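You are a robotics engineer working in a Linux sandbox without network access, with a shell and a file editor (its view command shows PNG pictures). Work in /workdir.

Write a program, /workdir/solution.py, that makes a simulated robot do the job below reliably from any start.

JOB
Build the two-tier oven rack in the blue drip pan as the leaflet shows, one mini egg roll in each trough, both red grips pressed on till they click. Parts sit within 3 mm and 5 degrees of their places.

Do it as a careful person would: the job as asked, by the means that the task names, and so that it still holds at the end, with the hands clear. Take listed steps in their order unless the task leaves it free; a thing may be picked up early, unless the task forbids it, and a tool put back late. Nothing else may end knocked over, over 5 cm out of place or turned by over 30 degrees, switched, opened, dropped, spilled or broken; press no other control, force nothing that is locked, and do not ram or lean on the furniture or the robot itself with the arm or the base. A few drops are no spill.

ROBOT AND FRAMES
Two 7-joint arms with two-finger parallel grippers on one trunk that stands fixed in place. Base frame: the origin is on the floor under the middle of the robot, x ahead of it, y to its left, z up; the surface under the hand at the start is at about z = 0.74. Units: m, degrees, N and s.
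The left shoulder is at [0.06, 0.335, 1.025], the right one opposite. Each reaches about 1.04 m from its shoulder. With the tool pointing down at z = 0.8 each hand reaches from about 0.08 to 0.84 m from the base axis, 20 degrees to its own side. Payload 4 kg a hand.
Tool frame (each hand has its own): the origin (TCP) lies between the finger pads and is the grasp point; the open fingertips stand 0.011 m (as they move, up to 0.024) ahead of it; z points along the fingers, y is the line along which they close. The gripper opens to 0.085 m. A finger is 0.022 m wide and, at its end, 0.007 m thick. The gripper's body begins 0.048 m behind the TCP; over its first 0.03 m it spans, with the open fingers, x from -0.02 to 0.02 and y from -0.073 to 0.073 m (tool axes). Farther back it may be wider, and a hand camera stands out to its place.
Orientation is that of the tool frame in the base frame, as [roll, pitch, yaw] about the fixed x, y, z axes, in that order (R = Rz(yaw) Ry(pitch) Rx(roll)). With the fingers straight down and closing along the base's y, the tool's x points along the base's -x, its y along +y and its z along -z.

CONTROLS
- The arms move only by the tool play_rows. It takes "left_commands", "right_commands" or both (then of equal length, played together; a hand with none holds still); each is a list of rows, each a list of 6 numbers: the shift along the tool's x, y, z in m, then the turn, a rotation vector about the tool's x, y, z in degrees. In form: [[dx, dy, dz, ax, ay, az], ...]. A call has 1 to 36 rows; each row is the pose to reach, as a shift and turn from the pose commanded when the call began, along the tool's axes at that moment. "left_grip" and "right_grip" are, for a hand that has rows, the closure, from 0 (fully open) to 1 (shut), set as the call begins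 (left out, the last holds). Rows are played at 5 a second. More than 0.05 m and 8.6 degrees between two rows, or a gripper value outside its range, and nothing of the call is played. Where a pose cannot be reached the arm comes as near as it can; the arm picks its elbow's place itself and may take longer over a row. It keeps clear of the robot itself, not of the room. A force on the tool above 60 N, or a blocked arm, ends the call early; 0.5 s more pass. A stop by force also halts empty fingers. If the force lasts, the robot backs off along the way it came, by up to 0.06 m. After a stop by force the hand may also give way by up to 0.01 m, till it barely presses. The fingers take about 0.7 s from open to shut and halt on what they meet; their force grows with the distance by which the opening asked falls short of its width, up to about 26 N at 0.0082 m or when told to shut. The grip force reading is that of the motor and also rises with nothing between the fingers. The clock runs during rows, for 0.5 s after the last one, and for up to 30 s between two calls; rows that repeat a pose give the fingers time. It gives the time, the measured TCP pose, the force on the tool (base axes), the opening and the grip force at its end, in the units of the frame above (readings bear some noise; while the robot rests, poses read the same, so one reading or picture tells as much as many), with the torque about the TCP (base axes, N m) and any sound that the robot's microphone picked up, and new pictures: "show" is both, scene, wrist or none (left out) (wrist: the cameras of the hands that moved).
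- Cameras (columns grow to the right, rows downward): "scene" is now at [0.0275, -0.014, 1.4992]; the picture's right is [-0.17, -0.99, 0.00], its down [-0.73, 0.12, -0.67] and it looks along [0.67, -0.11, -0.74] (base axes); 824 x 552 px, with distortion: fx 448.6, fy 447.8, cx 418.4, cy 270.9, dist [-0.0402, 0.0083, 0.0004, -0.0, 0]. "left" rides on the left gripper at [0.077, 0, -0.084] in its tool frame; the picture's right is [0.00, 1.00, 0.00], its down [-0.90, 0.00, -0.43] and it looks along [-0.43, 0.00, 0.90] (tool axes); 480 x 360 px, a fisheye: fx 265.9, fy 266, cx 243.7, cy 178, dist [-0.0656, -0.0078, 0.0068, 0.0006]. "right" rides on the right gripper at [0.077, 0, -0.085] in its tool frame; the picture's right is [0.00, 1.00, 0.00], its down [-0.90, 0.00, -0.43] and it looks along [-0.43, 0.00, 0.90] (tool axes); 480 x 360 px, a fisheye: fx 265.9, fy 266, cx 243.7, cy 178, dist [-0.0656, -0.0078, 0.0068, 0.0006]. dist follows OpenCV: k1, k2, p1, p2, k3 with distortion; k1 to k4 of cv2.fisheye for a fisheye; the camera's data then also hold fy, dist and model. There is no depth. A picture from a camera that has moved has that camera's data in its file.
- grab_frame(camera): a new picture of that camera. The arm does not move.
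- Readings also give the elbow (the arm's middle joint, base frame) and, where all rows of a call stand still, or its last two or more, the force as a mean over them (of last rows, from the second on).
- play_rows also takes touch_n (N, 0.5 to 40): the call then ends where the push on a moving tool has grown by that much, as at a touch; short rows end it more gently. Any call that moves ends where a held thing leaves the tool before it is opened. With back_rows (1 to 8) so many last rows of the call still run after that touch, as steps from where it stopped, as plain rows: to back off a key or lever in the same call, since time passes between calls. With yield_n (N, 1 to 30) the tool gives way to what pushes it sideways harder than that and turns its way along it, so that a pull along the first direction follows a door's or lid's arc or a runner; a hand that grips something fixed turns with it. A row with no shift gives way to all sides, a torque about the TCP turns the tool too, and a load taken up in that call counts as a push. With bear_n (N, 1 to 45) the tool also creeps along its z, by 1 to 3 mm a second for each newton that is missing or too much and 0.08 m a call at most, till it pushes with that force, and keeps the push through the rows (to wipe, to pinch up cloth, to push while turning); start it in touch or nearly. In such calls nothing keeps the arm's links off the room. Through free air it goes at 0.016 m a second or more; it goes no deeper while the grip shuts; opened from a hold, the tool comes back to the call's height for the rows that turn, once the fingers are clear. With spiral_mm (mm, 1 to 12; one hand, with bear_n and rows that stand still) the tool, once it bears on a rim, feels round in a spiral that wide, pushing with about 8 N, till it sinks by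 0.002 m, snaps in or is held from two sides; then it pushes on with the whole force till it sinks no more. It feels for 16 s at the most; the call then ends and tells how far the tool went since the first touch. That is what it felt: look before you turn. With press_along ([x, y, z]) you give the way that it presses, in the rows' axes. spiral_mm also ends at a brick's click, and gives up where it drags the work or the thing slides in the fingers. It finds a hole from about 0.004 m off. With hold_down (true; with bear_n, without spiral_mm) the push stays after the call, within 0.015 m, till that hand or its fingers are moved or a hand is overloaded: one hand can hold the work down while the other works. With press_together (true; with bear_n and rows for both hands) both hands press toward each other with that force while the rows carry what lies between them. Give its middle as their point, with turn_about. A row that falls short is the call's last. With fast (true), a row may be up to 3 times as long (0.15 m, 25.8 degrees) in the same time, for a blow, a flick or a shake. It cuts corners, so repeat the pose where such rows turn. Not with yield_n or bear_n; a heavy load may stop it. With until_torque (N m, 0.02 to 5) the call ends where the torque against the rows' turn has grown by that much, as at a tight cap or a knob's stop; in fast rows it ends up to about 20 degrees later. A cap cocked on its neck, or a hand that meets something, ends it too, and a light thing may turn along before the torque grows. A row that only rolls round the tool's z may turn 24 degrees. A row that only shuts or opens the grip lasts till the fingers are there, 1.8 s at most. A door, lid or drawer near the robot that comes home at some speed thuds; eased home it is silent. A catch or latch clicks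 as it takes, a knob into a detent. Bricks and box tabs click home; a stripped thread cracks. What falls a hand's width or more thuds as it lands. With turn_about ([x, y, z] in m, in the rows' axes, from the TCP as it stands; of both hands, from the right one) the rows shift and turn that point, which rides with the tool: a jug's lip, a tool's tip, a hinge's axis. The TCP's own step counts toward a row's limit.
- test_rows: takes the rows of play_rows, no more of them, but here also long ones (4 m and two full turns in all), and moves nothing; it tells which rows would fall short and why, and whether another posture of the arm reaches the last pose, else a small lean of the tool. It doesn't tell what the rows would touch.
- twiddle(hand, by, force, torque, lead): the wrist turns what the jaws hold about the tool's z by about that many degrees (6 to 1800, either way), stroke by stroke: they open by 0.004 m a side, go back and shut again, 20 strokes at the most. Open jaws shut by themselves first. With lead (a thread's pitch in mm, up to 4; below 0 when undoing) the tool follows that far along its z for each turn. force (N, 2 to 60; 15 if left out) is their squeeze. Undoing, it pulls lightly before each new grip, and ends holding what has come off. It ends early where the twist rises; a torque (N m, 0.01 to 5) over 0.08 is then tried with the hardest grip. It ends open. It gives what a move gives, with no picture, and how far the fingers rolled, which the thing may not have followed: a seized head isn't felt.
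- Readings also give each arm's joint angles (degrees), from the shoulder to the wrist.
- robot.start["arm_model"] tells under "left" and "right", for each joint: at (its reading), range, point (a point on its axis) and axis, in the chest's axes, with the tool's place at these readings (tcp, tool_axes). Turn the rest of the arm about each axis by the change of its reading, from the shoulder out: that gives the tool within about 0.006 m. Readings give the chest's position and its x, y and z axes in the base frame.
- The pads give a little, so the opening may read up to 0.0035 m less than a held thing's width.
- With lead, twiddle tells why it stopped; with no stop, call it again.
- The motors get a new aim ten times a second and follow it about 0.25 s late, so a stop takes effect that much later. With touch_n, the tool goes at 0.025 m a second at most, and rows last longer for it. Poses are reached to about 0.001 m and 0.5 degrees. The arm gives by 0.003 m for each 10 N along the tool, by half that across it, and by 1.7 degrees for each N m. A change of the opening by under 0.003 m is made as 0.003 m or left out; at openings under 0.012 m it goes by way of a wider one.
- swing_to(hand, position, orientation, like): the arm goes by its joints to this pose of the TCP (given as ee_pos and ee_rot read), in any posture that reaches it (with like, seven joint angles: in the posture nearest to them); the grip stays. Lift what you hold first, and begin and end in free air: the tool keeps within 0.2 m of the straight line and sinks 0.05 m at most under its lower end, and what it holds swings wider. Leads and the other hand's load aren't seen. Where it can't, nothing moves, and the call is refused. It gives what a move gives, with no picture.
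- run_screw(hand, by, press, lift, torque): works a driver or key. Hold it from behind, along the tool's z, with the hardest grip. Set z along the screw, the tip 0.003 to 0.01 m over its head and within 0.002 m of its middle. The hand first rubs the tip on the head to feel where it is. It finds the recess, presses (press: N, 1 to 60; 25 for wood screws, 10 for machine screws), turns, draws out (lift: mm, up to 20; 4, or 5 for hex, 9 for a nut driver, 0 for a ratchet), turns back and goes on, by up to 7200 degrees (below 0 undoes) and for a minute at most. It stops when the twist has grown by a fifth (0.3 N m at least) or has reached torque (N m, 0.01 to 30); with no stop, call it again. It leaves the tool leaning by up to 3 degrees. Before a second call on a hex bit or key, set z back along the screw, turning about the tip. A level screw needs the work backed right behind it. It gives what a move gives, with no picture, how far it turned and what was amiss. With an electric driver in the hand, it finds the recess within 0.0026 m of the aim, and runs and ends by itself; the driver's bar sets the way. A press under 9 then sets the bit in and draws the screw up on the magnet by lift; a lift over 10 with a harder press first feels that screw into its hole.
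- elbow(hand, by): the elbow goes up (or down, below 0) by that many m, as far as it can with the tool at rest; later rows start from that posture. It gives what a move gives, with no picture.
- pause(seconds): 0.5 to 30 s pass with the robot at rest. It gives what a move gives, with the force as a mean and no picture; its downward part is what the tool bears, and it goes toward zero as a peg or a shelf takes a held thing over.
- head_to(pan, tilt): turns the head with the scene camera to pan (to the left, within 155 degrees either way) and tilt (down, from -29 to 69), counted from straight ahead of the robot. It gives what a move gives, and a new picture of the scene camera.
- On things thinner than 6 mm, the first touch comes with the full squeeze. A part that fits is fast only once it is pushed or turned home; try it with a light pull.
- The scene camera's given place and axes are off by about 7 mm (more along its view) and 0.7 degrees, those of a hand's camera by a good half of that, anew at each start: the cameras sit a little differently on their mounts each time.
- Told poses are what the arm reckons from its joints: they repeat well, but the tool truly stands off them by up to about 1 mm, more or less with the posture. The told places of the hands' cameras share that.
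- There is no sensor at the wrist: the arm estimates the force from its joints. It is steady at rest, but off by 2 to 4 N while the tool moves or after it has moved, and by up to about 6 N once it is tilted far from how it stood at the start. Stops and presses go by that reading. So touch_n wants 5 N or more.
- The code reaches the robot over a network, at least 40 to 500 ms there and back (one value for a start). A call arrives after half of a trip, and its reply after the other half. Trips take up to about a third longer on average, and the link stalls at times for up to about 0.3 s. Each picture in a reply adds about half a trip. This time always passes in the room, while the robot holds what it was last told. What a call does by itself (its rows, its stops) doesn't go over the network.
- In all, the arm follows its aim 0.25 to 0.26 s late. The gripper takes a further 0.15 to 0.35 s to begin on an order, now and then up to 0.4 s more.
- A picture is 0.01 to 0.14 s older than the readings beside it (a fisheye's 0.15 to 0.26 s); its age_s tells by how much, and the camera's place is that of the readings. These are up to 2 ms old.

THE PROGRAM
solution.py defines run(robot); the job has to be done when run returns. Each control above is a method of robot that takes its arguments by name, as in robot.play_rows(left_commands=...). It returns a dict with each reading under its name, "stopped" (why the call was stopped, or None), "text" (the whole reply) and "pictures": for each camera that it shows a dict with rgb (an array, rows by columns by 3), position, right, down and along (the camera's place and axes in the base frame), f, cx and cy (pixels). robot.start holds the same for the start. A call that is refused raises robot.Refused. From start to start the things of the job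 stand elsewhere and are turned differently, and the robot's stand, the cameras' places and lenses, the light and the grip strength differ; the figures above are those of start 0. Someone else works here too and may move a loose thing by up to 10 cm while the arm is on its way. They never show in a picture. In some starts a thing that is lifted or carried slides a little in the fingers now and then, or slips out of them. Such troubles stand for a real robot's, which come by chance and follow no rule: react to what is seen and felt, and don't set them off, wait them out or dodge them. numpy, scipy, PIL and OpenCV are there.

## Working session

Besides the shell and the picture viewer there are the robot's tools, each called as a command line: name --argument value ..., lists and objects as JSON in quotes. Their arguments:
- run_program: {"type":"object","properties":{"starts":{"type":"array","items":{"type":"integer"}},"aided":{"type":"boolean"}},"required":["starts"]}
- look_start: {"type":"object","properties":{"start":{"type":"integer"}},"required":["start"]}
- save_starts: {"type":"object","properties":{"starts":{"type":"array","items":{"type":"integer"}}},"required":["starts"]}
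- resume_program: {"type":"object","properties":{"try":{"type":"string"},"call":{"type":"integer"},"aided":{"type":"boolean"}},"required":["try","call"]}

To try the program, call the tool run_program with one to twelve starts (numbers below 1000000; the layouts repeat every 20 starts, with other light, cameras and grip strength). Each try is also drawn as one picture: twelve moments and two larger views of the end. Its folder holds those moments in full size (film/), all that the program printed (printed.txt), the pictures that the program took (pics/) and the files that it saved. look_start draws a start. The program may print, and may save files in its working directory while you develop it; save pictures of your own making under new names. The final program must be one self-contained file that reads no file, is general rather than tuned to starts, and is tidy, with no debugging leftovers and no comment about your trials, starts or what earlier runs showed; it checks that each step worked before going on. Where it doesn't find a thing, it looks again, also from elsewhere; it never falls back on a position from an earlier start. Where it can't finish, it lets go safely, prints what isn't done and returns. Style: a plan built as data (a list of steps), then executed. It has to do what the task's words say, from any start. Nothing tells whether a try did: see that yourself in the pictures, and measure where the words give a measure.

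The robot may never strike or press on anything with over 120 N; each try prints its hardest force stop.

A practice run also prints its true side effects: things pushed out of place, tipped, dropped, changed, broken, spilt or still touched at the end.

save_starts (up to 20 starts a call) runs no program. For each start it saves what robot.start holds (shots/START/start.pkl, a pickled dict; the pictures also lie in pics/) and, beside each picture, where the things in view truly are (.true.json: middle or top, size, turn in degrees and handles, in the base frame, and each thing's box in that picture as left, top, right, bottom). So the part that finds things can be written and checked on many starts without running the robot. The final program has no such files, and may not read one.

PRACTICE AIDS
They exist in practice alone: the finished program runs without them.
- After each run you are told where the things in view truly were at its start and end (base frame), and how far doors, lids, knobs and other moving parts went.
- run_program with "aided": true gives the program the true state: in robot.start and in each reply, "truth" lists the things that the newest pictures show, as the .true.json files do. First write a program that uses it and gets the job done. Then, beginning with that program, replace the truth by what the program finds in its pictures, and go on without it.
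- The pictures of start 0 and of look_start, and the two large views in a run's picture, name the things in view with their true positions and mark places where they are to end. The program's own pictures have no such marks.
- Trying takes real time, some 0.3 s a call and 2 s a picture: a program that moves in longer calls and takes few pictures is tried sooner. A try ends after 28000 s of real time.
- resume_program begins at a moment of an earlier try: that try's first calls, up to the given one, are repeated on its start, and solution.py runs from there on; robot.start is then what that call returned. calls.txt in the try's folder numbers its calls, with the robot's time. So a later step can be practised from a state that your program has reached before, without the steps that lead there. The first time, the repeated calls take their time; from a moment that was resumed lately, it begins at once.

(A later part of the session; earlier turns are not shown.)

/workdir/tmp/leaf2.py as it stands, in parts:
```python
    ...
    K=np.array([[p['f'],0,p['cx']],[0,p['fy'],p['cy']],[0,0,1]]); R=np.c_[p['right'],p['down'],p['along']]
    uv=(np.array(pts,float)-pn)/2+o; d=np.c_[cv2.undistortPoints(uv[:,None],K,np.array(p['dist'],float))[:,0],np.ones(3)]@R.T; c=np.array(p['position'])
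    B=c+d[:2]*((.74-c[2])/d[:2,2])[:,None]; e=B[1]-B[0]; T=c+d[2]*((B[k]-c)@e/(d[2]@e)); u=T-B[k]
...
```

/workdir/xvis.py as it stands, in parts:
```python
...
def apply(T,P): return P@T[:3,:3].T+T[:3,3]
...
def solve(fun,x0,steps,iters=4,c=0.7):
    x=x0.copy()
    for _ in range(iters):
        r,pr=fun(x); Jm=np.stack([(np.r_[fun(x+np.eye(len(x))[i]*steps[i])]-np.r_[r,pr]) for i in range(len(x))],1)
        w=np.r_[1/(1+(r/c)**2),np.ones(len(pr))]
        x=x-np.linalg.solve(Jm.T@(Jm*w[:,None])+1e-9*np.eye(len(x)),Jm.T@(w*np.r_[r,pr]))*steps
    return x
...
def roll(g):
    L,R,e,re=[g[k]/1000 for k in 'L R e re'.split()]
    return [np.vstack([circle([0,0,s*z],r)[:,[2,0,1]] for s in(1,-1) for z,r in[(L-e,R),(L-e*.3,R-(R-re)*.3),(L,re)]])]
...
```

```bash
mkdir -p /workdir/src; cd /workdir/src; cat > a_geometry.py <<'E'
"""Builds the two-tier egg roll rack in its drip pan with the right arm and that hand's camera.

Parts are found by matching their outlines to the camera's pictures. Every step of PLAN looks at its
part, chooses a grasp that suits both ends of the move, seats the part by touch and looks at the result.
"""
from dataclasses import dataclass
from itertools import product

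import cv2
import numpy as np
from numpy.linalg import inv, norm
from scipy.spatial.transform import Rotation

MM = 1e-3
TABLE = 0.74
X, Y, Z = np.eye(3)


class Trouble(Exception):
    """Something did not go as planned; the step starts over from a fresh look."""


# ---------------------------------------------------------------- poses (4 x 4 matrices)

def moved(offset):
    pose = np.eye(4)
    pose[:3, 3] = offset
    return pose


def turned(axes, degrees):
    pose = np.eye(4)
    pose[:3, :3] = Rotation.from_euler(axes, degrees, degrees=True).as_matrix()
    return pose


def nudged(twist):
    """The pose of a shift in m followed by a rotation vector in degrees."""
    pose = moved(twist[:3])
    pose[:3, :3] = Rotation.from_rotvec(twist[3:6], degrees=True).as_matrix()
    return pose


def twist_of(pose):
    return np.r_[pose[:3, 3], Rotation.from_matrix(pose[:3, :3]).as_rotvec(degrees=True)]


def carried(pose, points):
    return points @ pose[:3, :3].T + pose[:3, 3]


def raised(pose, height):
    return moved(height * Z) @ pose


def backed(tool, distance):
    return tool @ moved(-distance * Z)


def apart(a, b):
    """Distance in m and angle in degrees between two poses."""
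    twist = twist_of(inv(a) @ b)
    return norm(twist[:3]), norm(twist[3:])


def near_angle(angle, middle):
    return (angle - middle + 180) % 360 - 180 + middle


def beyond(value, low, high, scale):
    """A cost that is zero between low and high and reaches one at scale outside them."""
    return (np.maximum(0, np.maximum(low - value, value - high)) / scale) ** 2


E
cat > b_shapes.py <<'E'
# ---------------------------------------------------------------- shapes (convex pieces, given in mm)

def box(xs, ys, zs):
    return np.array(list(product(xs, ys, zs))) * MM


def rings(x, y, *levels):
    """Upright circles about (x, y), one for each (z, radius)."""
    angles = np.radians(np.arange(0, 360, 18))
    return np.array([(x + r * np.cos(a), y + r * np.sin(a), z) for z, r in levels for a in angles]) * MM


def rounded(half_x, half_y, radius, z):
    angles = np.radians([0, 22, 45, 68, 90])
    return np.array([(sx * (half_x - radius + radius * np.cos(a)), sy * (half_y - radius + radius * np.sin(a)), z)
                     for sx, sy, a in product((1, -1), (1, -1), angles)]) * MM


def wire(corners, radius):
    """One piece for each straight stretch of a bent wire."""
    corners = np.array(corners, float)
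    pieces = []
    for start, end in zip(corners, corners[1:]):
        section = Rotation.align_vectors([end - start], [Z])[0].apply(rings(0, 0, (0, radius))[::2])
        pieces.append(np.vstack([section + start * MM, section + end * MM]))
    return pieces


SOCKETS = [(100, 58), (-100, 58), (-100, -58), (100, -58)]


def rack_bars(levels, inner=0):
    sides = [box((-100, 100), (y - 1.6, y + 1.6), levels) for y in (-58, 58)]
    return sides + [box((x - 1.6, x + 1.6), (np.sign(y) * inner, y), levels) for x, y in SOCKETS]


def rack_wires(radius, low, high):
    xs = [-100, *range(-88, 89, 22), 100]
    return [piece for y in (-25, 25)
            for piece in wire([(x, y, low if x % 44 == 22 else high) for x in xs], radius)]


def rack_body():
    sockets = [rings(x, y, (0, 8.7), (25.5, 8.7)) for x, y in SOCKETS]
    return sockets + rack_bars((15, 23.3)) + rack_wires(1.6, 6.5, 22)


def rack_handles():
    loop = [(-15.6, 23), (-15.6, 40.6), (-12.6, 43.6), (12.6, 43.6), (15.6, 40.6), (15.6, 23)]
    return [piece for x in (-100, 100) for piece in wire([(x, y, z) for y, z in loop], 1.6)]


def rack_tabs(levels):
    return [box((x - 1.6, x + 1.6), (-12, 12), levels) for x in (-100, 100)]


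def fingertip(gap):
    """How far the fingertips stand ahead of the TCP at this opening."""
    return 0.011 + 0.935 * (np.sqrt(0.05715 ** 2 - (gap / 2 - 0.0049) ** 2) - 0.04304)


def finger_pieces(gap):
    half, tip = gap / 2 / MM, fingertip(gap) / MM
    links = [[(11, 0, 7.5, tip), (11, 0, 7.5, tip - 38)],
             [(7, 6, 10, tip - 9), (7, 6, 14, tip - 42)],
             [(16, 1, 14, tip - 41), (20, 7 - half, 24 - half, -92)],
             [(14, 12, 31, tip - 45), (14, 12, 33, tip - 56), (14, 30 - half, 70 - half, -78)]]
    return [np.vstack([box((-x, x), (side * (half + inner), side * (half + outer)), (z,))
                       for x, inner, outer, z in link]) for side in (1, -1) for link in links]


PALM = box((-28, 28), (-40, 40), (-64, -90))
WRIST = np.vstack([rings(0, 0, *[(z, 46) for z in (-90, -130, -180, -240, -310)])[::2],
                   box((55, 100), (-22, 22), (-72, -115))])

# Each shade is high on its part and low on whatever the part may lie on.
WOOD = np.array([200.0, 138.0, 64.0])


def blueness(r, g, b):
    return b - r


def blackness(r, g, b):
    return np.minimum(np.minimum(r, g), b) - np.maximum(np.maximum(r, g), b)


def greyness(r, g, b):
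    return 1.5 * (b - 0.32 * r)


def redness(r, g, b):
    return r + b - 2 * g


def creaminess(r, g, b):
    return np.minimum(3 * (g - 0.69 * r), 2 * (r - b))


@dataclass(frozen=True)
class Hold:
    """One way to take a part: the jaws close along axis, their tips depth past point."""
    axis: tuple
    width: float
    opening: float
    depth: float
    point: tuple = (0, 0, 0)
    shut_to: float = 0.0


def round_about(axis, first, angles):
    return [tuple(turned(axis, angle)[:3, :3] @ first) for angle in angles]


@dataclass(frozen=True, eq=False)
class Shape:
    name: str
    count: int
    shade: callable
    solid: list              # pieces that fill the part
    rests: list              # poses in which it may lie, above the table
    holds: list = ()
    faces: list = None       # pieces that show its shade, where the rest only mirrors the room
    rounding: float = 0.001
    standoff: float = 0.055  # how far the hand stays back to look at it


RACK_HOLDS = [Hold(tuple(Y), 0.054, 0.066, 0.014, (0, 0, 0.022))]
FLAT, ON_END = turned('y', 90), turned('x', 90)

PAN = Shape('drip pan', 1, blueness, [np.vstack([rounded(115.7, 74, 12.5, 17), rounded(114.5, 72.8, 12, 1)])],
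            [np.eye(4)])
LOWER = Shape('lower rack', 1, blackness, rack_body() + rack_handles(), [np.eye(4)], RACK_HOLDS, standoff=0.11)
UPPER = Shape('upper rack', 1, greyness, rack_body() + rack_tabs((23, 43)), [np.eye(4)], RACK_HOLDS, standoff=0.1,
              faces=[rings(x, y, (25.3, 8.9)) for x, y in SOCKETS] + rack_bars((22.8,), inner=12)
              + rack_wires(1.1, 7.3, 22.7) + rack_tabs((42.8,)))
ROLL = Shape('egg roll', 8, creaminess,
             [rings(0, 0, *[(side * z, r) for side in (1, -1)
                            for z, r in ((35.5, 13.4), (41.1, 11.7), (43.5, 7.7))])[:, ::-1]],
             [moved(0.017 * Z)],
             [Hold(axis, 0.026, 0.036, 0.007, shut_to=0.022) for axis in round_about('x', Y, range(-21, 22, 7))],
             rounding=0.012)
LEG = Shape('leg', 4, greyness, [rings(0, 0, (-23, 7.5), (23, 7.5)), rings(0, 0, (-37, 3.5), (37, 3.5))],
            [moved(0.043 * Z)],
            [Hold(axis, 0.015, 0.03, 0.01, (0, 0, 0.005)) for axis in round_about('z', Y, range(0, 180, 10))],
            faces=[rings(0, 0, (23, 7.5)), rings(0, 0, (36.5, 3))], rounding=0.003)
GRIP = Shape('red grip', 2, redness,
             [np.vstack([rounded(4 + 4 * np.cos(a), 18 + 4 * np.cos(a), 4 * np.cos(a), side * (10 + 4 * np.sin(a)))
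                         for side in (1, -1) for a in np.radians([0, 30, 60, 90])])],
             [moved(0.008 * Z) @ FLAT, moved(0.014 * Z), moved(0.022 * Z) @ ON_END],
             [Hold(tuple(X), 0.016, 0.03, 0.006), Hold(tuple(Y), 0.044, 0.056, 0.005),
              Hold(tuple(Z), 0.028, 0.04, 0.005)],
             rounding=0.004)


@dataclass(eq=False)
class Part:
    shape: Shape
    pose: np.ndarray
    built: bool = False

    @property
    def place(self):
        return self.pose[:3, 3]

    @property
    def bottom(self):
        return carried(self.pose, np.vstack(self.shape.solid))[:, 2].min()


E
cat > c_vision.py <<'E'
# ---------------------------------------------------------------- seeing

@dataclass
class Lens:
    """What is learnt about the hand camera: its offset from the told pose and its colour balance."""
    offset: np.ndarray
    gains: np.ndarray = 1.0


class View:
    """One fisheye picture with the poses of the camera and the hand that took it."""

    def __init__(self, picture, tool, gap, lens):
        self.picture, self.tool, self.gap, self.lens = picture, tool, gap, lens
        axes = Rotation.from_matrix(np.c_[picture['right'], picture['down'], picture['along']])
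        self.told = nudged(np.r_[picture['position'], axes.as_rotvec(degrees=True)])
        rows, columns = np.indices(picture['rgb'].shape[:2])
        self.blind = np.hypot(columns - picture['cx'], rows - picture['cy']) > 250
        self.blind[:4] = self.blind[-4:] = self.blind[:, :4] = self.blind[:, -4:] = True
        self.blind |= self.cover(finger_pieces(gap) + [PALM], tool, 3)

    @property
    def camera(self):
        return self.told @ self.lens.offset

    def shade(self, shape):
        """The picture in the shape's shade, and its brightness."""
        rgb = (self.picture['rgb'] * self.lens.gains).astype(np.float32)
        return shape.shade(*rgb.transpose(2, 0, 1)), rgb.max(axis=2) + 20

    def pixels(self, points):
        """Where points given in the camera's frame show in the picture."""
        lens = self.picture
        off_axis = np.hypot(points[..., 0], points[..., 1]) + 1e-12
        angle = np.minimum(np.arctan2(off_axis, points[..., 2]), 1.5)
        scale = angle * np.polyval([*lens['dist'][::-1], 1], angle ** 2) / off_axis
        return points[..., :2] * scale[..., None] * (lens['f'], lens['fy']) + (lens['cx'], lens['cy'])

    def rims(self, pieces, pose):
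        """The outline of each piece as a closed chain of points in the camera's frame, some 3 px apart."""
        to_camera = inv(self.camera) @ pose
        for piece in pieces:
            points = carried(to_camera, piece)
            middle = points.mean(axis=0) / norm(points.mean(axis=0))
            depth = points @ middle
            if middle[2] < 0.1 or depth.min() < 0.005:
                continue
            across = np.array([middle[2], 0, -middle[0]]) / np.hypot(middle[0], middle[2])
            flat = points @ np.c_[across, np.cross(middle, across)] / depth[:, None] * self.picture['f']
            hull = cv2.convexHull(flat.astype(np.float32), returnPoints=False).ravel()
            hull = np.r_[hull, hull[0]]
            length = np.r_[0, np.cumsum(norm(np.diff(flat[hull], axis=0), axis=1))]
            stops = np.linspace(0, length[-1], max(12, int(length[-1] / 3)), endpoint=False)
            yield np.stack([np.interp(stops, length, column) for column in points[hull].T], axis=1)

    def fill(self, rims):
        mask = np.zeros(self.picture['rgb'].shape[:2], np.uint8)
        for rim in rims:
            cv2.fillPoly(mask, [np.round(self.pixels(rim) * 8).astype(np.int32)], 1, shift=3)
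        return mask

    def cover(self, pieces, pose, margin):
        return cv2.dilate(self.fill(self.rims(pieces, pose)), np.ones((margin, margin), np.uint8)) > 0

    def outline(self, pieces, pose, hidden):
        """Points on the visible silhouette (in the part's frame), their pixels and outward normals."""
        rims = list(self.rims(pieces, pose))
        if not rims:
            return np.zeros((0, 3)), np.zeros((0, 2)), np.zeros((0, 2))
        chains = [self.pixels(rim) for rim in rims]
        along = np.vstack([np.roll(chain, -1, 0) - np.roll(chain, 1, 0) for chain in chains])
        normals = along[:, ::-1] * (1, -1) / (norm(along, axis=1, keepdims=True) + 1e-9)
        pixels, inside = np.vstack(chains), self.fill(rims)
        seen = (sample(hidden, pixels) == 0) & (sample(inside, pixels + 2 * normals) == 0)
        seen &= sample(inside, pixels + 3.5 * normals) == 0
        return carried(inv(pose) @ self.camera, np.vstack(rims)[seen]), pixels[seen], normals[seen]


def sample(image, pixels):
    """The image's values at these pixels: nearest for masks, interpolated otherwise."""
    if image.dtype != np.float32:
        columns, rows = np.moveaxis(np.round(pixels).astype(int).clip(0, np.array(image.shape[::-1]) - 1), -1, 0)
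        return image[rows, columns]
    if not pixels.size:
        return np.zeros(pixels.shape[:-1], np.float32)
    return cv2.remap(image, pixels.astype(np.float32), None, cv2.INTER_CUBIC, borderMode=cv2.BORDER_REPLICATE)


def edges_near(shade, brightness, pixels, normals, span):
    """How far out along each normal the shade falls most steeply; NaN where it does not fall."""
    steps = np.arange(-span - 1, span + 1.1, 0.5)
    lines = pixels[:, None] + steps[:, None] * normals[:, None]
    sideways = normals[:, None, ::-1] * (1, -1)
    profile = sum(sample(shade, lines + k * sideways) for k in (-1, 0, 1)) / 3
    fall, steps = profile[:, :-3] - profile[:, 3:], (steps[:-3] + steps[3:]) / 2
    before, here, after = fall[:, :-2], fall[:, 1:-1], fall[:, 2:]
    peaks = (here >= before) & (here > after) & (here > 0.07 * sample(brightness, pixels[:, None]) + 2)
    best = np.arange(len(pixels)), np.argmax(peaks * here * np.exp(-0.5 * (steps[1:-1] / span) ** 2), axis=1)
    fine = 0.25 * (before - after)[best] / np.minimum((before - 2 * here + after)[best], -1e-9)
    return np.where(peaks[best], steps[1:-1][best[1]] + fine, np.nan)


@dataclass
class Match:
    pose: np.ndarray
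    share: float             # the share of the visible outline that lies on an edge
    count: int               # the number of outline points that do
    lens_offset: np.ndarray


def match(views, shape, pose, slack, covers=(), pivot=None, lens_slack=np.zeros(6), spans=(8, 5, 3, 2, 2)):
    """Moves the shape from pose till its outline lies on the edges of the views.

    slack is how far it may be off along and about the pivot's axes (m, degrees), lens_slack the same
    for the camera on its mount; covers are parts that may hide it.
    """
    pivot = moved(pose[:3, 3]) if pivot is None else pivot
    scales = np.r_[slack, lens_slack, 0.3]
    free = np.flatnonzero(scales)
    shades = [view.shade(shape) for view in views]
    hidden = [view.blind | view.cover([carried(part.pose, piece) for part in covers for piece in part.shape.solid],
                                      np.eye(4), 5) for view in views]
    cameras = [view.camera for view in views]

    def unpack(state):
        values = np.zeros(len(scales))
        values[free] = state * scales[free]
        return pivot @ nudged(values[:6]) @ inv(pivot) @ pose, nudged(values[6:12]), values[12]

    def misses(state):
        guess, offset, swell = unpack(state)
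        return np.concatenate([
            ((view.pixels(carried(inv(camera @ offset) @ guess, points)) - edges) * normals).sum(axis=1) + swell
            for view, camera, (points, edges, normals) in zip(views, cameras, pairs)])

    state = np.zeros(len(free))
    for span in spans:
        guess, offset, _ = unpack(state)
        pairs, visible = [], 0
        for view, camera, (shade, brightness), mask in zip(views, cameras, shades, hidden):
            points, pixels, normals = view.outline(shape.faces or shape.solid,
                                                   camera @ inv(camera @ offset) @ guess, mask)
            out = edges_near(shade, brightness, pixels, normals, span)
            hit = ~np.isnan(out)
            pairs.append((points[hit], (pixels + out[:, None] * normals)[hit], normals[hit]))
            visible += len(points)
        for _ in range(3):
            miss = misses(state)
            slopes = np.stack([(misses(state + step) - miss) / 1e-3 for step in 1e-3 * np.eye(len(free))], axis=1)
            weights = 1 / (1 + (miss / max(0.6, span / 4)) ** 2)
            state -= np.linalg.solve(slopes.T @ (slopes * weights[:, None]) + np.eye(len(free)),
                                     slopes.T @ (weights * miss) + state)
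    guess, offset, _ = unpack(state)
    count = int((abs(misses(state)) < 1.2).sum())
    return Match(guess, count / max(visible, 1), count, offset)


CELL = 0.002
AREA = np.stack(np.meshgrid(np.arange(0.12, 1.0, CELL), np.arange(-0.8, 0.45, CELL), indexing='ij'), axis=-1)


def plan_view(views, shape, height):
    """The shape's shade on a level plane over AREA, as the views that see each spot agree on it."""
    points = np.dstack([AREA, np.full(AREA.shape[:2], height)])
    total, seen = np.zeros((2, *AREA.shape[:2]), np.float32)
    for view in views:
        pixels = view.pixels(carried(inv(view.camera), points))
        shade, brightness = view.shade(shape)
        weight = ~sample(view.blind, pixels) / norm(points - view.camera[:3, 3], axis=2) ** 4
        total += weight * sample((shade / brightness).clip(-0.6, 0.6), pixels)
        seen += weight
    unseen = seen == 0
    plan = total / (seen + unseen)
    plan[unseen] = np.median(plan[~unseen])
    return plan


def stencil(pieces, pose):
    """A filter that gives the mean inside the pieces' plan less the mean just around it."""
    half = int(norm(carried(pose, np.vstack(pieces))[:, :2], axis=1).max() / CELL) + 6
    mask = np.zeros((2 * half + 1,) * 2, np.uint8)
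    for piece in pieces:
        corners = (carried(pose, piece)[:, 1::-1] / CELL + half) * 8
        cv2.fillConvexPoly(mask, cv2.convexHull(np.round(corners).astype(np.int32)), 1, shift=3)
    around = cv2.dilate(mask, np.ones((9, 9), np.uint8)) - cv2.dilate(mask, np.ones((3, 3), np.uint8))
    return (mask / mask.sum() - around / around.sum()).astype(np.float32)


def likely_poses(views, shape, rest, count):
    """The spots and turns at which the shape, lying as rest says, best fits the views."""
    pieces = shape.faces or shape.solid
    points = carried(rest, np.vstack(pieces))
    plan = plan_view(views, shape, np.median(points[:, 2]))
    radius = norm(points[:, :2], axis=1).max()
    yaws = np.linspace(0, 180, int(radius / 0.002), endpoint=False)
    fits = np.stack([cv2.filter2D(plan, -1, stencil(pieces, turned('z', yaw) @ rest)) for yaw in yaws])
    best = fits.max(axis=0)
    for _ in range(count):
        spot = np.unravel_index(best.argmax(), best.shape)
        yield moved([*AREA[spot], 0]) @ turned('z', yaws[fits[(slice(None), *spot)].argmax()]) @ rest
        best[norm(AREA - AREA[spot], axis=2) < min(radius, 0.03)] = -1


E
cat > ../tmp/t_detect.py <<'E'
import sys,time,pickle,json,glob; sys.path.insert(0,'/workdir')
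exec(''.join(open(f'/workdir/src/{n}.py').read() for n in('a_geometry','b_shapes','c_vision')))
np.set_printoptions(suppress=True,linewidth=200,precision=3)
NAMES={PAN:'blue drip pan',LOWER:'black lower rack',UPPER:'silver upper rack',ROLL:'mini egg roll',LEG:'rack leg',GRIP:'red grip'}
for s in map(int,sys.argv[1:]):
    st=pickle.load(open(f'shots/{s}/start.pkl','rb')); lens=Lens(np.eye(4)); vs=[]
    for h in('right','left'):
        vs.append(View(st['pictures'][h],moved(st[h+'_ee_pos'])@turned('xyz',st[h+'_ee_rot']),st[h+'_finger_gap'],lens))
    tr=json.load(open(f'shots/{s}/pics/000_scene.true.json'))['things']
    for sh in NAMES:
        v=vs[1:] if sh is ROLL else vs[:1]
        px=v[0].picture['rgb'].reshape(-1,3).astype(float); w=px[(px[:,0]>px[:,1])&(px[:,1]>1.3*px[:,2])&(px[:,0]>2*px[:,2])&(px[:,0]>60)]; lens.gains=WOOD/np.median(w,0)
        t=time.time(); out=[]
        for p in likely_poses(v,sh,raised(sh.rests[0],TABLE),sh.count+2):
            m=match(v,sh,p,[.01,.01,.003,0,0,10]); d=min(norm(np.array(q['centre'][:2])-m.pose[:2,3]) for q in tr if q['name']==NAMES[sh])
            out.append('%.0f:%.2f/%d'%(d*1e3,m.share,m.count))
        print(s,sh.name,lens.gains,'%.1fs'%(time.time()-t),*out)
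E
cd /workdir; python tmp/t_detect.py 0 8 12 16
```

```text
0 drip pan [1.064 1.    0.8  ] 0.6s 5:1.00/123 18:0.54/66 19:0.54/66
0 lower rack [1.064 1.    0.8  ] 0.6s 5:0.99/524 204:0.68/270 87:0.35/174
0 upper rack [1.064 1.    0.8  ] 0.6s 5:0.93/342 109:0.22/102 74:0.16/73
0 egg roll [0.943 0.885 0.681] 0.4s 199:0.65/24 377:0.40/6 289:0.56/10 185:0.60/9 662:0.42/5 175:0.54/22 500:0.47/8 25:0.69/27 216:0.45/17 54:0.51/21
0 leg [1.064 1.    0.8  ] 0.2s 172:0.78/14 315:0.53/10 261:0.50/9 118:0.29/5 212:0.42/8 4:1.00/18
0 red grip [1.064 1.    0.8  ] 0.2s 4:1.00/32 158:1.00/27 507:0.31/5 533:0.29/5
8 drip pan [1.13  1.062 0.831] 0.6s 4:0.99/145 19:0.51/72 20:0.51/76
8 lower rack [1.13  1.062 0.831] 0.6s 201:0.55/285 331:0.23/126 6:0.96/530
8 upper rack [1.13  1.062 0.831] 0.6s 6:0.94/453 77:0.15/76 62:0.35/180
8 egg roll [1.042 1.007 0.81 ] 0.4s 178:0.48/16 200:0.57/4 196:0.44/16 181:0.53/18 482:1.00/6 58:0.43/16 388:0.39/11 281:0.54/7 179:0.31/10 61:0.49/22
8 leg [1.13  1.062 0.831] 0.2s 237:0.56/10 348:0.32/6 220:0.42/8 148:0.30/6 194:0.89/17 182:0.30/6
8 red grip [1.13  1.062 0.831] 0.2s 9:1.00/29 209:1.00/37 538:0.29/6 488:0.25/5
12 drip pan [1.087 1.03  0.8  ] 0.6s 5:1.00/143 12:0.55/77 42:0.56/84
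12 lower rack [1.087 1.03  0.8  ] 0.6s 172:0.52/240 6:0.95/486 185:0.34/162
12 upper rack [1.087 1.03  0.8  ] 0.6s 6:0.89/378 41:0.50/222 71:0.24/105
12 egg roll [1.176 1.045 0.81 ] 0.4s 190:0.47/20 414:0.47/7 251:0.41/9 475:0.83/15 524:0.47/8 199:0.38/17 266:0.52/15 184:0.50/14 518:0.82/14 290:0.52/13
12 leg [1.087 1.03  0.8  ] 0.2s 105:0.89/16 254:0.56/10 196:0.53/9 183:0.56/10 4:1.00/13 4:1.00/12
12 red grip [1.087 1.03  0.8  ] 0.2s 2:1.00/27 207:1.00/32 469:0.30/6 13:0.48/13
16 drip pan [1.156 1.255 1.085] 0.6s 6:1.00/127 30:0.56/75 6:1.00/127
16 lower rack [1.156 1.255 1.085] 0.6s 244:0.67/388 216:0.39/247 268:0.45/251
16 upper rack [1.156 1.255 1.085] 0.6s 8:0.92/506 33:0.59/313 28:0.56/315
16 egg roll [1.183 1.104 0.901] 0.4s 630:0.42/5 515:0.56/10 448:0.36/5 245:0.72/13 65:0.49/22 35:0.42/19 657:0.50/5 355:0.39/12 283:0.54/13 244:0.47/16
16 leg [1.156 1.255 1.085] 0.2s 437:0.58/11 369:0.58/11 339:0.88/15 197:0.39/7 3:0.94/17 245:0.71/12
16 red grip [1.156 1.255 1.085] 0.2s 458:0.32/6 6:1.00/6 91:0.75/6 511:0.21/3
```

```bash
cd /workdir; cat > tmp/t_shade.py <<'E'
import sys,time,pickle,json,glob; sys.path.insert(0,'/workdir')
exec(''.join(open(f'/workdir/src/{n}.py').read() for n in('a_geometry','b_shapes','c_vision')))
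rows=[]
for s,h in [(0,'left'),(8,'left'),(12,'right'),(16,'right')]:
    st=pickle.load(open(f'shots/{s}/start.pkl','rb')); lens=Lens(np.eye(4))
    v=View(st['pictures'][h],moved(st[h+'_ee_pos'])@turned('xyz',st[h+'_ee_rot']),st[h+'_finger_gap'],lens)
    px=v.picture['rgb'].reshape(-1,3).astype(float); w=px[(px[:,0]>px[:,1])&(px[:,1]>1.3*px[:,2])&(px[:,0]>2*px[:,2])&(px[:,0]>60)]; lens.gains=WOOD/np.median(w,0)
    r=[(v.picture['rgb']*lens.gains).clip(0,255)[...,::-1].astype(np.uint8)]
    for sh in (ROLL,UPPER,LOWER):
        a,b=v.shade(sh); r.append(cv2.cvtColor(((a/b).clip(-.8,.8)*159+128).astype(np.uint8),cv2.COLOR_GRAY2BGR))
    rows.append(np.hstack(r))
cv2.imwrite('tmp/a.png',np.vstack(rows))
E
python tmp/t_shade.py
```

```text
(no output)
```

View /workdir/tmp/a.png

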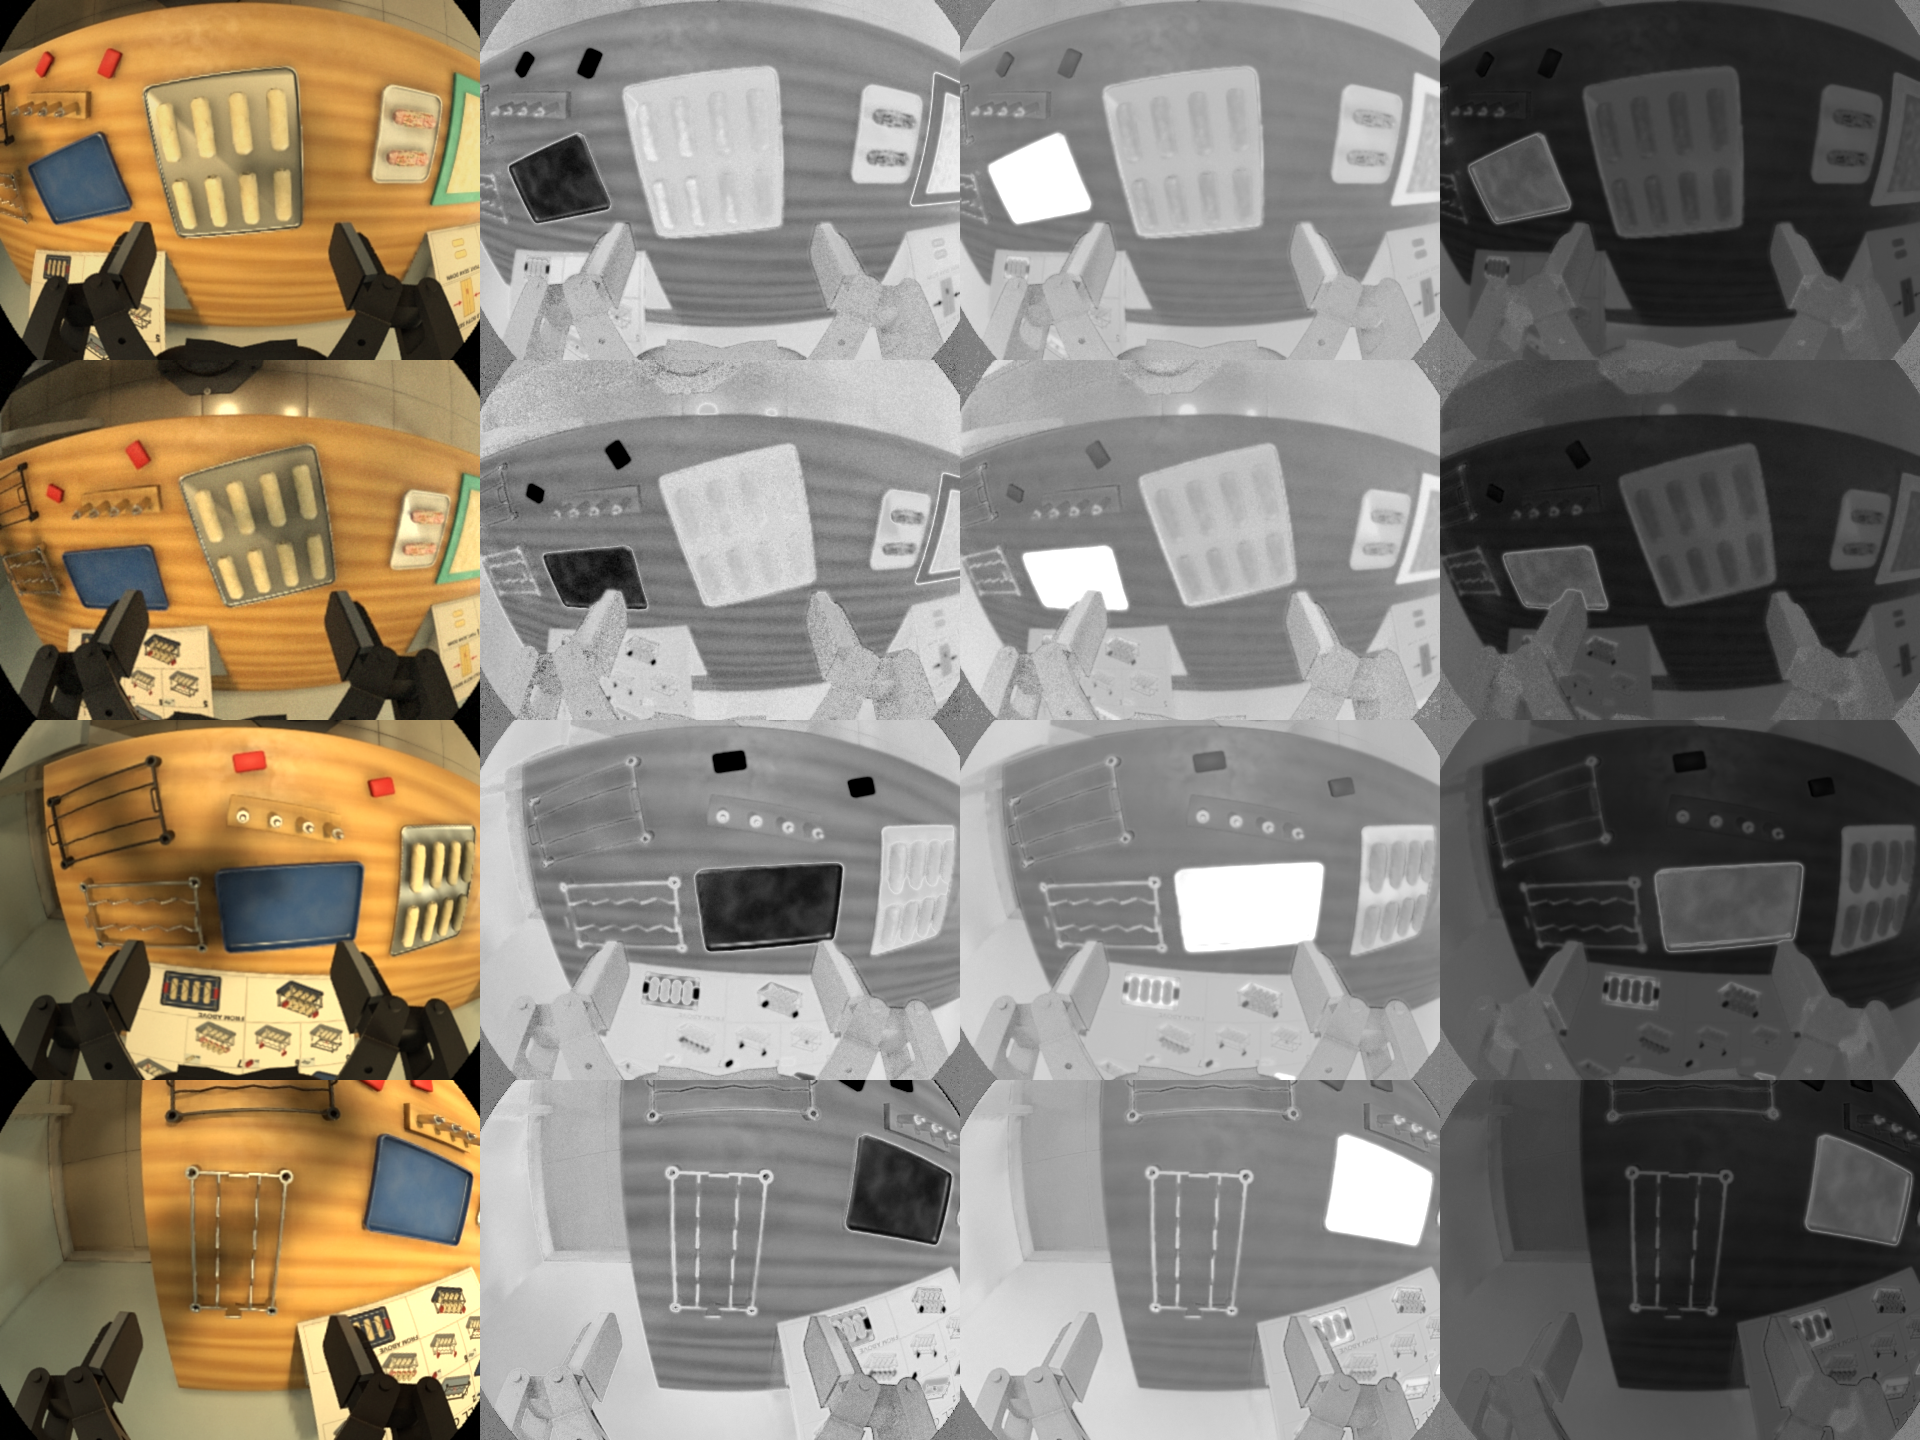

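```bash
cd /workdir; cat > tmp/t_col.py <<'E'
import sys,time,pickle,json,glob; sys.path.insert(0,'/workdir')
exec(''.join(open(f'/workdir/src/{n}.py').read() for n in('a_geometry','b_shapes','c_vision')))
np.set_printoptions(suppress=True,linewidth=200,precision=2)
A=[]
for s in range(20):
    st=pickle.load(open(f'shots/{s}/start.pkl','rb')); lens=Lens(np.eye(4)); h='left'
    v=View(st['pictures'][h],moved(st[h+'_ee_pos'])@turned('xyz',st[h+'_ee_rot']),st[h+'_finger_gap'],lens)
    tr=json.load(open(f'shots/{s}/pics/000_scene.true.json'))['things']
    im=cv2.blur(v.picture['rgb'].astype(np.float32),(3,3)); px=im[~v.blind]; w=np.median(px[(px[:,0]>px[:,1])&(px[:,1]>1.15*px[:,2])&(px[:,0]>1.6*px[:,2])&(px[:,0]>60)],0)
    R=np.array([t['centre'] for t in tr if 'roll' in t['name']]); yaw=np.radians([t['yaw'] for t in tr if 'roll' in t['name']][0])
    def col(P):
        uv=v.pixels(carried(inv(v.camera),P)); ok=~sample(v.blind,uv); return np.median([sample(im[...,k].copy(),uv[ok][:,None])[:,0] for k in range(3)],axis=1)
    roll=col(R+[0,0,.008]); tray=col(R+.026*np.array([-np.sin(yaw),np.cos(yaw),0])-[0,0,.013])
    A.append(np.r_[w,w/w[0],roll/w,tray/w/(tray/w)[0],(tray/w)[0]]); print(s,A[-1])
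print(np.median(A,0)); print(np.std(A,0))
E
python tmp/t_col.py
```

```text
0 [214.56 159.56  98.89   1.     0.74   0.46   1.18   1.51   1.98   1.     1.26   1.84   0.77]
1 [147.56 116.56  69.56   1.     0.79   0.47   1.29   1.59   2.16   1.     1.28   1.97   0.93]
2 [129.33  93.56  55.33   1.     0.72   0.43   1.27   1.58   2.17   1.     1.31   2.01   1.46]
3 [179.56 130.33  77.89   1.     0.73   0.43   1.29   1.58   2.15   1.     1.3    2.05   1.35]
4 [182.89 133.89  78.44   1.     0.73   0.43   1.21   1.5    2.01   1.     1.28   1.93   0.74]
5 [158.33 119.78  69.44   1.     0.76   0.44   1.23   1.5    2.01   1.     1.28   1.96   0.89]
6 [158.78 117.    71.22   1.     0.74   0.45   1.1    1.33   1.79   1.     1.23   1.65   1.16]
7 [192.67 144.    89.33   1.     0.75   0.46   1.2    1.46   1.89   1.     1.27   1.87   0.81]
8 [191.33 137.78  80.89   1.     0.72   0.42   1.03   1.28   1.75   1.     1.29   1.95   0.55]
9 [181.78 130.    76.22   1.     0.72   0.42   1.18   1.44   1.93   1.     1.27   1.93   0.64]
10 [203.33 153.    93.11   1.     0.75   0.46   1.2    1.48   1.99   1.     1.27   1.87   0.55]
11 [183.11 136.44  82.11   1.     0.75   0.45   1.08   1.31   1.74   1.     1.29   1.94   0.5 ]
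12 [178.67 142.89  91.     1.     0.8    0.51   1.14   1.39   1.82   1.     1.29   1.92   0.6 ]
13 [177.   125.78  77.     1.     0.71   0.44   1.05   1.3    1.76   1.     1.27   1.88   0.62]
14 [193.89 142.67  86.11   1.     0.74   0.44   1.14   1.4    1.87   1.     1.27   1.87   0.88]
15 [177.44 129.67  74.67   1.     0.73   0.42   1.24   1.53   2.08   1.     1.3    2.06   1.04]
16 [170.44 126.56  73.11   1.     0.74   0.43   1.19   1.46   2.     1.     1.31   2.11   1.18]
17 [144.33 103.78  61.56   1.     0.72   0.43   1.3    1.61   2.18   1.     1.33   2.07   1.48]
18 [201.67 148.67  87.11   1.     0.74   0.43   1.2    1.48   2.02   1.     1.27   1.93   1.16]
19 [197.78 142.89  84.44   1.     0.72   0.43   1.21   1.5    2.     1.     1.27   1.89   0.76]
[180.67 132.11  78.17   1.     0.74   0.43   1.2    1.48   1.99   1.     1.28   1.93   0.84]
[21.08 15.81 10.43  0.    0.02  0.02  0.08  0.1   0.14  0.    0.02  0.1   0.3 ]
```

```bash
cd /workdir; python - <<'E'
import re
def sub(f,a,b):
    s=open(f).read(); assert a in s,(f,a); open(f,'w').write(s.replace(a,b))
B='src/b_shapes.py'; C='src/c_vision.py'
sub(B,"WOOD = np.array([200.0, 138.0, 64.0])","WOOD = np.array([190.0, 148.0, 99.0])")
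sub(B,"1.5 * (b - 0.32 * r)","2 * (b - 0.52 * r)")
sub(B,"np.minimum(3 * (g - 0.69 * r), 2 * (r - b))","3 * np.minimum(g - 0.78 * r, r - b)")
sub(B,"np.minimum(np.minimum(r, g), b) - np.maximum(np.maximum(r, g), b)","np.minimum(np.minimum(r, g), b) - 1.5 * np.maximum(np.maximum(r, g), b)")
sub(C,'''        """The picture in the shape's shade, and its brightness."""''','''        """The picture in the shape's shade, relative to the brightness round about."""''')
sub(C,"return shape.shade(*rgb.transpose(2, 0, 1)), rgb.max(axis=2) + 20","return shape.shade(*rgb.transpose(2, 0, 1)) / (cv2.GaussianBlur(rgb.max(axis=2), (0, 0), 10) + 30)")
sub(C,"def edges_near(shade, brightness, pixels","def edges_near(shade, pixels")
sub(C,"(here > 0.07 * sample(brightness, pixels[:, None]) + 2)","(here > 0.07)")
sub(C,"for view, camera, (shade, brightness), mask in","for view, camera, shade, mask in")
sub(C,"edges_near(shade, brightness, pixels, normals, span)\n            hit","edges_near(shade, pixels, normals, span)\n            hit")
sub(C,"        shade, brightness = view.shade(shape)\n","")
sub(C,"sample((shade / brightness).clip(-0.6, 0.6), pixels)","sample(view.shade(shape).clip(-0.8, 0.6), pixels)")
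for f in('tmp/t_shade.py','tmp/t_detect.py'):
    sub(f,"(px[:,1]>1.3*px[:,2])&(px[:,0]>2*px[:,2])","(px[:,1]>1.15*px[:,2])&(px[:,0]>1.6*px[:,2])")
sub('tmp/t_shade.py',"a,b=v.shade(sh)","a,b=v.shade(sh),1")
sub('tmp/t_shade.py',"(0,'left'),(8,'left')","(17,'left'),(8,'left')")
E
python tmp/t_detect.py 0 8 12 16 17 2; python tmp/t_shade.py
```

```text
0 drip pan [0.979 1.028 1.151] 0.6s 5:0.99/122 15:0.55/68 19:0.53/64
0 lower rack [0.979 1.028 1.151] 0.6s 5:0.99/526 87:0.36/182 37:0.33/169
0 upper rack [0.979 1.028 1.151] 0.6s 5:0.98/356 74:0.27/119 108:0.30/140
0 egg roll [0.888 0.931 1.   ] 0.4s 3:0.88/37 3:0.90/38 357:0.43/13 176:0.44/14 450:0.60/9 280:0.32/9 5:0.88/36 213:0.37/11 364:0.40/12 2:0.86/43
0 leg [0.979 1.028 1.151] 0.2s 261:0.58/11 314:0.61/11 172:0.78/14 4:1.00/18 3:0.83/15 4:1.00/17
0 red grip [0.979 1.028 1.151] 0.2s 4:1.00/32 159:1.00/27 167:0.31/8 508:0.35/6
8 drip pan [1.067 1.13  1.253] 0.6s 5:0.99/143 4:0.99/145 19:0.53/75
8 lower rack [1.067 1.13  1.253] 0.6s 6:0.96/525 38:0.55/302 88:0.38/227
8 upper rack [1.067 1.13  1.253] 0.6s 6:0.95/454 62:0.35/181 41:0.60/276
8 egg roll [0.995 1.08  1.222] 0.4s 9:0.86/31 7:0.92/34 198:0.44/4 8:0.79/34 6:0.78/29 2:0.81/29 8:0.77/34 7:0.84/37 183:0.43/15 161:0.31/5
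8 leg [1.067 1.13  1.253] 0.2s 237:0.67/12 348:0.44/8 194:0.89/17 6:1.00/18 8:1.00/18 371:0.50/9
8 red grip [1.067 1.13  1.253] 0.2s 9:0.86/24 209:1.00/37 488:0.25/5 538:0.24/5
12 drip pan [0.995 1.05  1.165] 0.6s 5:0.99/142 5:0.59/82 45:0.59/89
12 lower rack [0.995 1.05  1.165] 0.6s 6:0.96/486 44:0.50/252 28:0.39/201
12 upper rack [0.995 1.05  1.165] 0.6s 6:0.97/409 41:0.56/246 34:0.26/113
12 egg roll [1.067 1.042 1.088] 0.4s 5:0.98/44 4:0.98/45 3:0.96/44 4:1.00/46 5:0.93/52 4:1.00/58 474:0.78/14 5:0.93/54 4:0.96/55 520:0.82/14
12 leg [0.995 1.05  1.165] 0.2s 196:0.63/12 105:0.94/17 254:0.50/9 4:1.00/16 299:0.60/12 4:1.00/13
12 red grip [0.995 1.05  1.165] 0.2s 2:1.00/27 207:1.00/32 14:0.48/13 221:0.44/14
16 drip pan [1.203 1.465 1.768] 0.6s 5:0.99/126 5:0.98/124 25:0.50/67
16 lower rack [1.203 1.465 1.768] 0.6s 244:0.79/460 6:0.98/265 218:0.46/286
16 upper rack [1.203 1.465 1.768] 0.6s 8:0.95/517 34:0.60/321 25:0.59/335
16 egg roll [1.118 1.175 1.356] 0.4s 7:1.00/50 7:1.00/51 6:1.00/50 7:1.00/51 8:0.94/44 257:1.00/32 8:1.00/48 7:0.92/44 241:0.97/32 7:0.91/43
16 leg [1.203 1.465 1.768] 0.2s 437:0.63/12 369:0.68/13 339:0.88/15 3:0.94/17 245:0.93/14 370:0.50/10
16 red grip [1.203 1.465 1.768] 0.2s 443:0.30/6 15:0.11/1 90:0.86/6 146:0.31/9
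17 drip pan [1.061 1.096 1.207] 0.5s 3:1.00/147 15:0.56/83 16:0.58/83
17 lower rack [1.061 1.096 1.207] 0.6s 3:0.97/511 42:0.55/280 37:0.52/286
17 upper rack [1.061 1.096 1.207] 0.6s 2:0.98/324 39:0.55/206 47:0.54/208
17 egg roll [1.31  1.423 1.597] 0.4s 6:1.00/47 7:1.00/51 7:1.00/51 7:1.00/49 6:0.96/43 6:1.00/46 8:0.96/46 7:1.00/48 40:0.36/17 38:0.57/29
17 leg [1.061 1.096 1.207] 0.2s 299:0.63/12 229:0.82/14 387:0.47/9 3:0.94/17 3:1.00/18 3:0.94/16
17 red grip [1.061 1.096 1.207] 0.2s 400:1.00/31 7:1.00/12 418:0.35/11 11:0.92/11
2 drip pan [1.462 1.663 1.941] 0.5s 3:1.00/196 8:0.57/110 14:0.56/110
2 lower rack [1.462 1.663 1.941] 0.6s 189:0.73/372 2:0.96/189 186:0.50/244
2 upper rack [1.462 1.663 1.941] 0.6s 3:0.97/457 47:0.60/271 40:0.56/278
2 egg roll [1.473 1.591 1.8  ] 0.4s 6:1.00/44 5:0.96/44 6:1.00/45 234:0.97/29 212:0.94/29 6:1.00/34 5:1.00/46 189:0.47/17 220:0.43/15 239:0.72/21
2 leg [1.462 1.663 1.941] 0.2s 311:0.72/13 222:1.00/20 308:0.50/9 280:0.67/12 179:0.56/10 228:0.60/12
2 red grip [1.462 1.663 1.941] 0.2s 224:0.75/21 704:0.40/6 233:0.45/9 220:0.16/5
```

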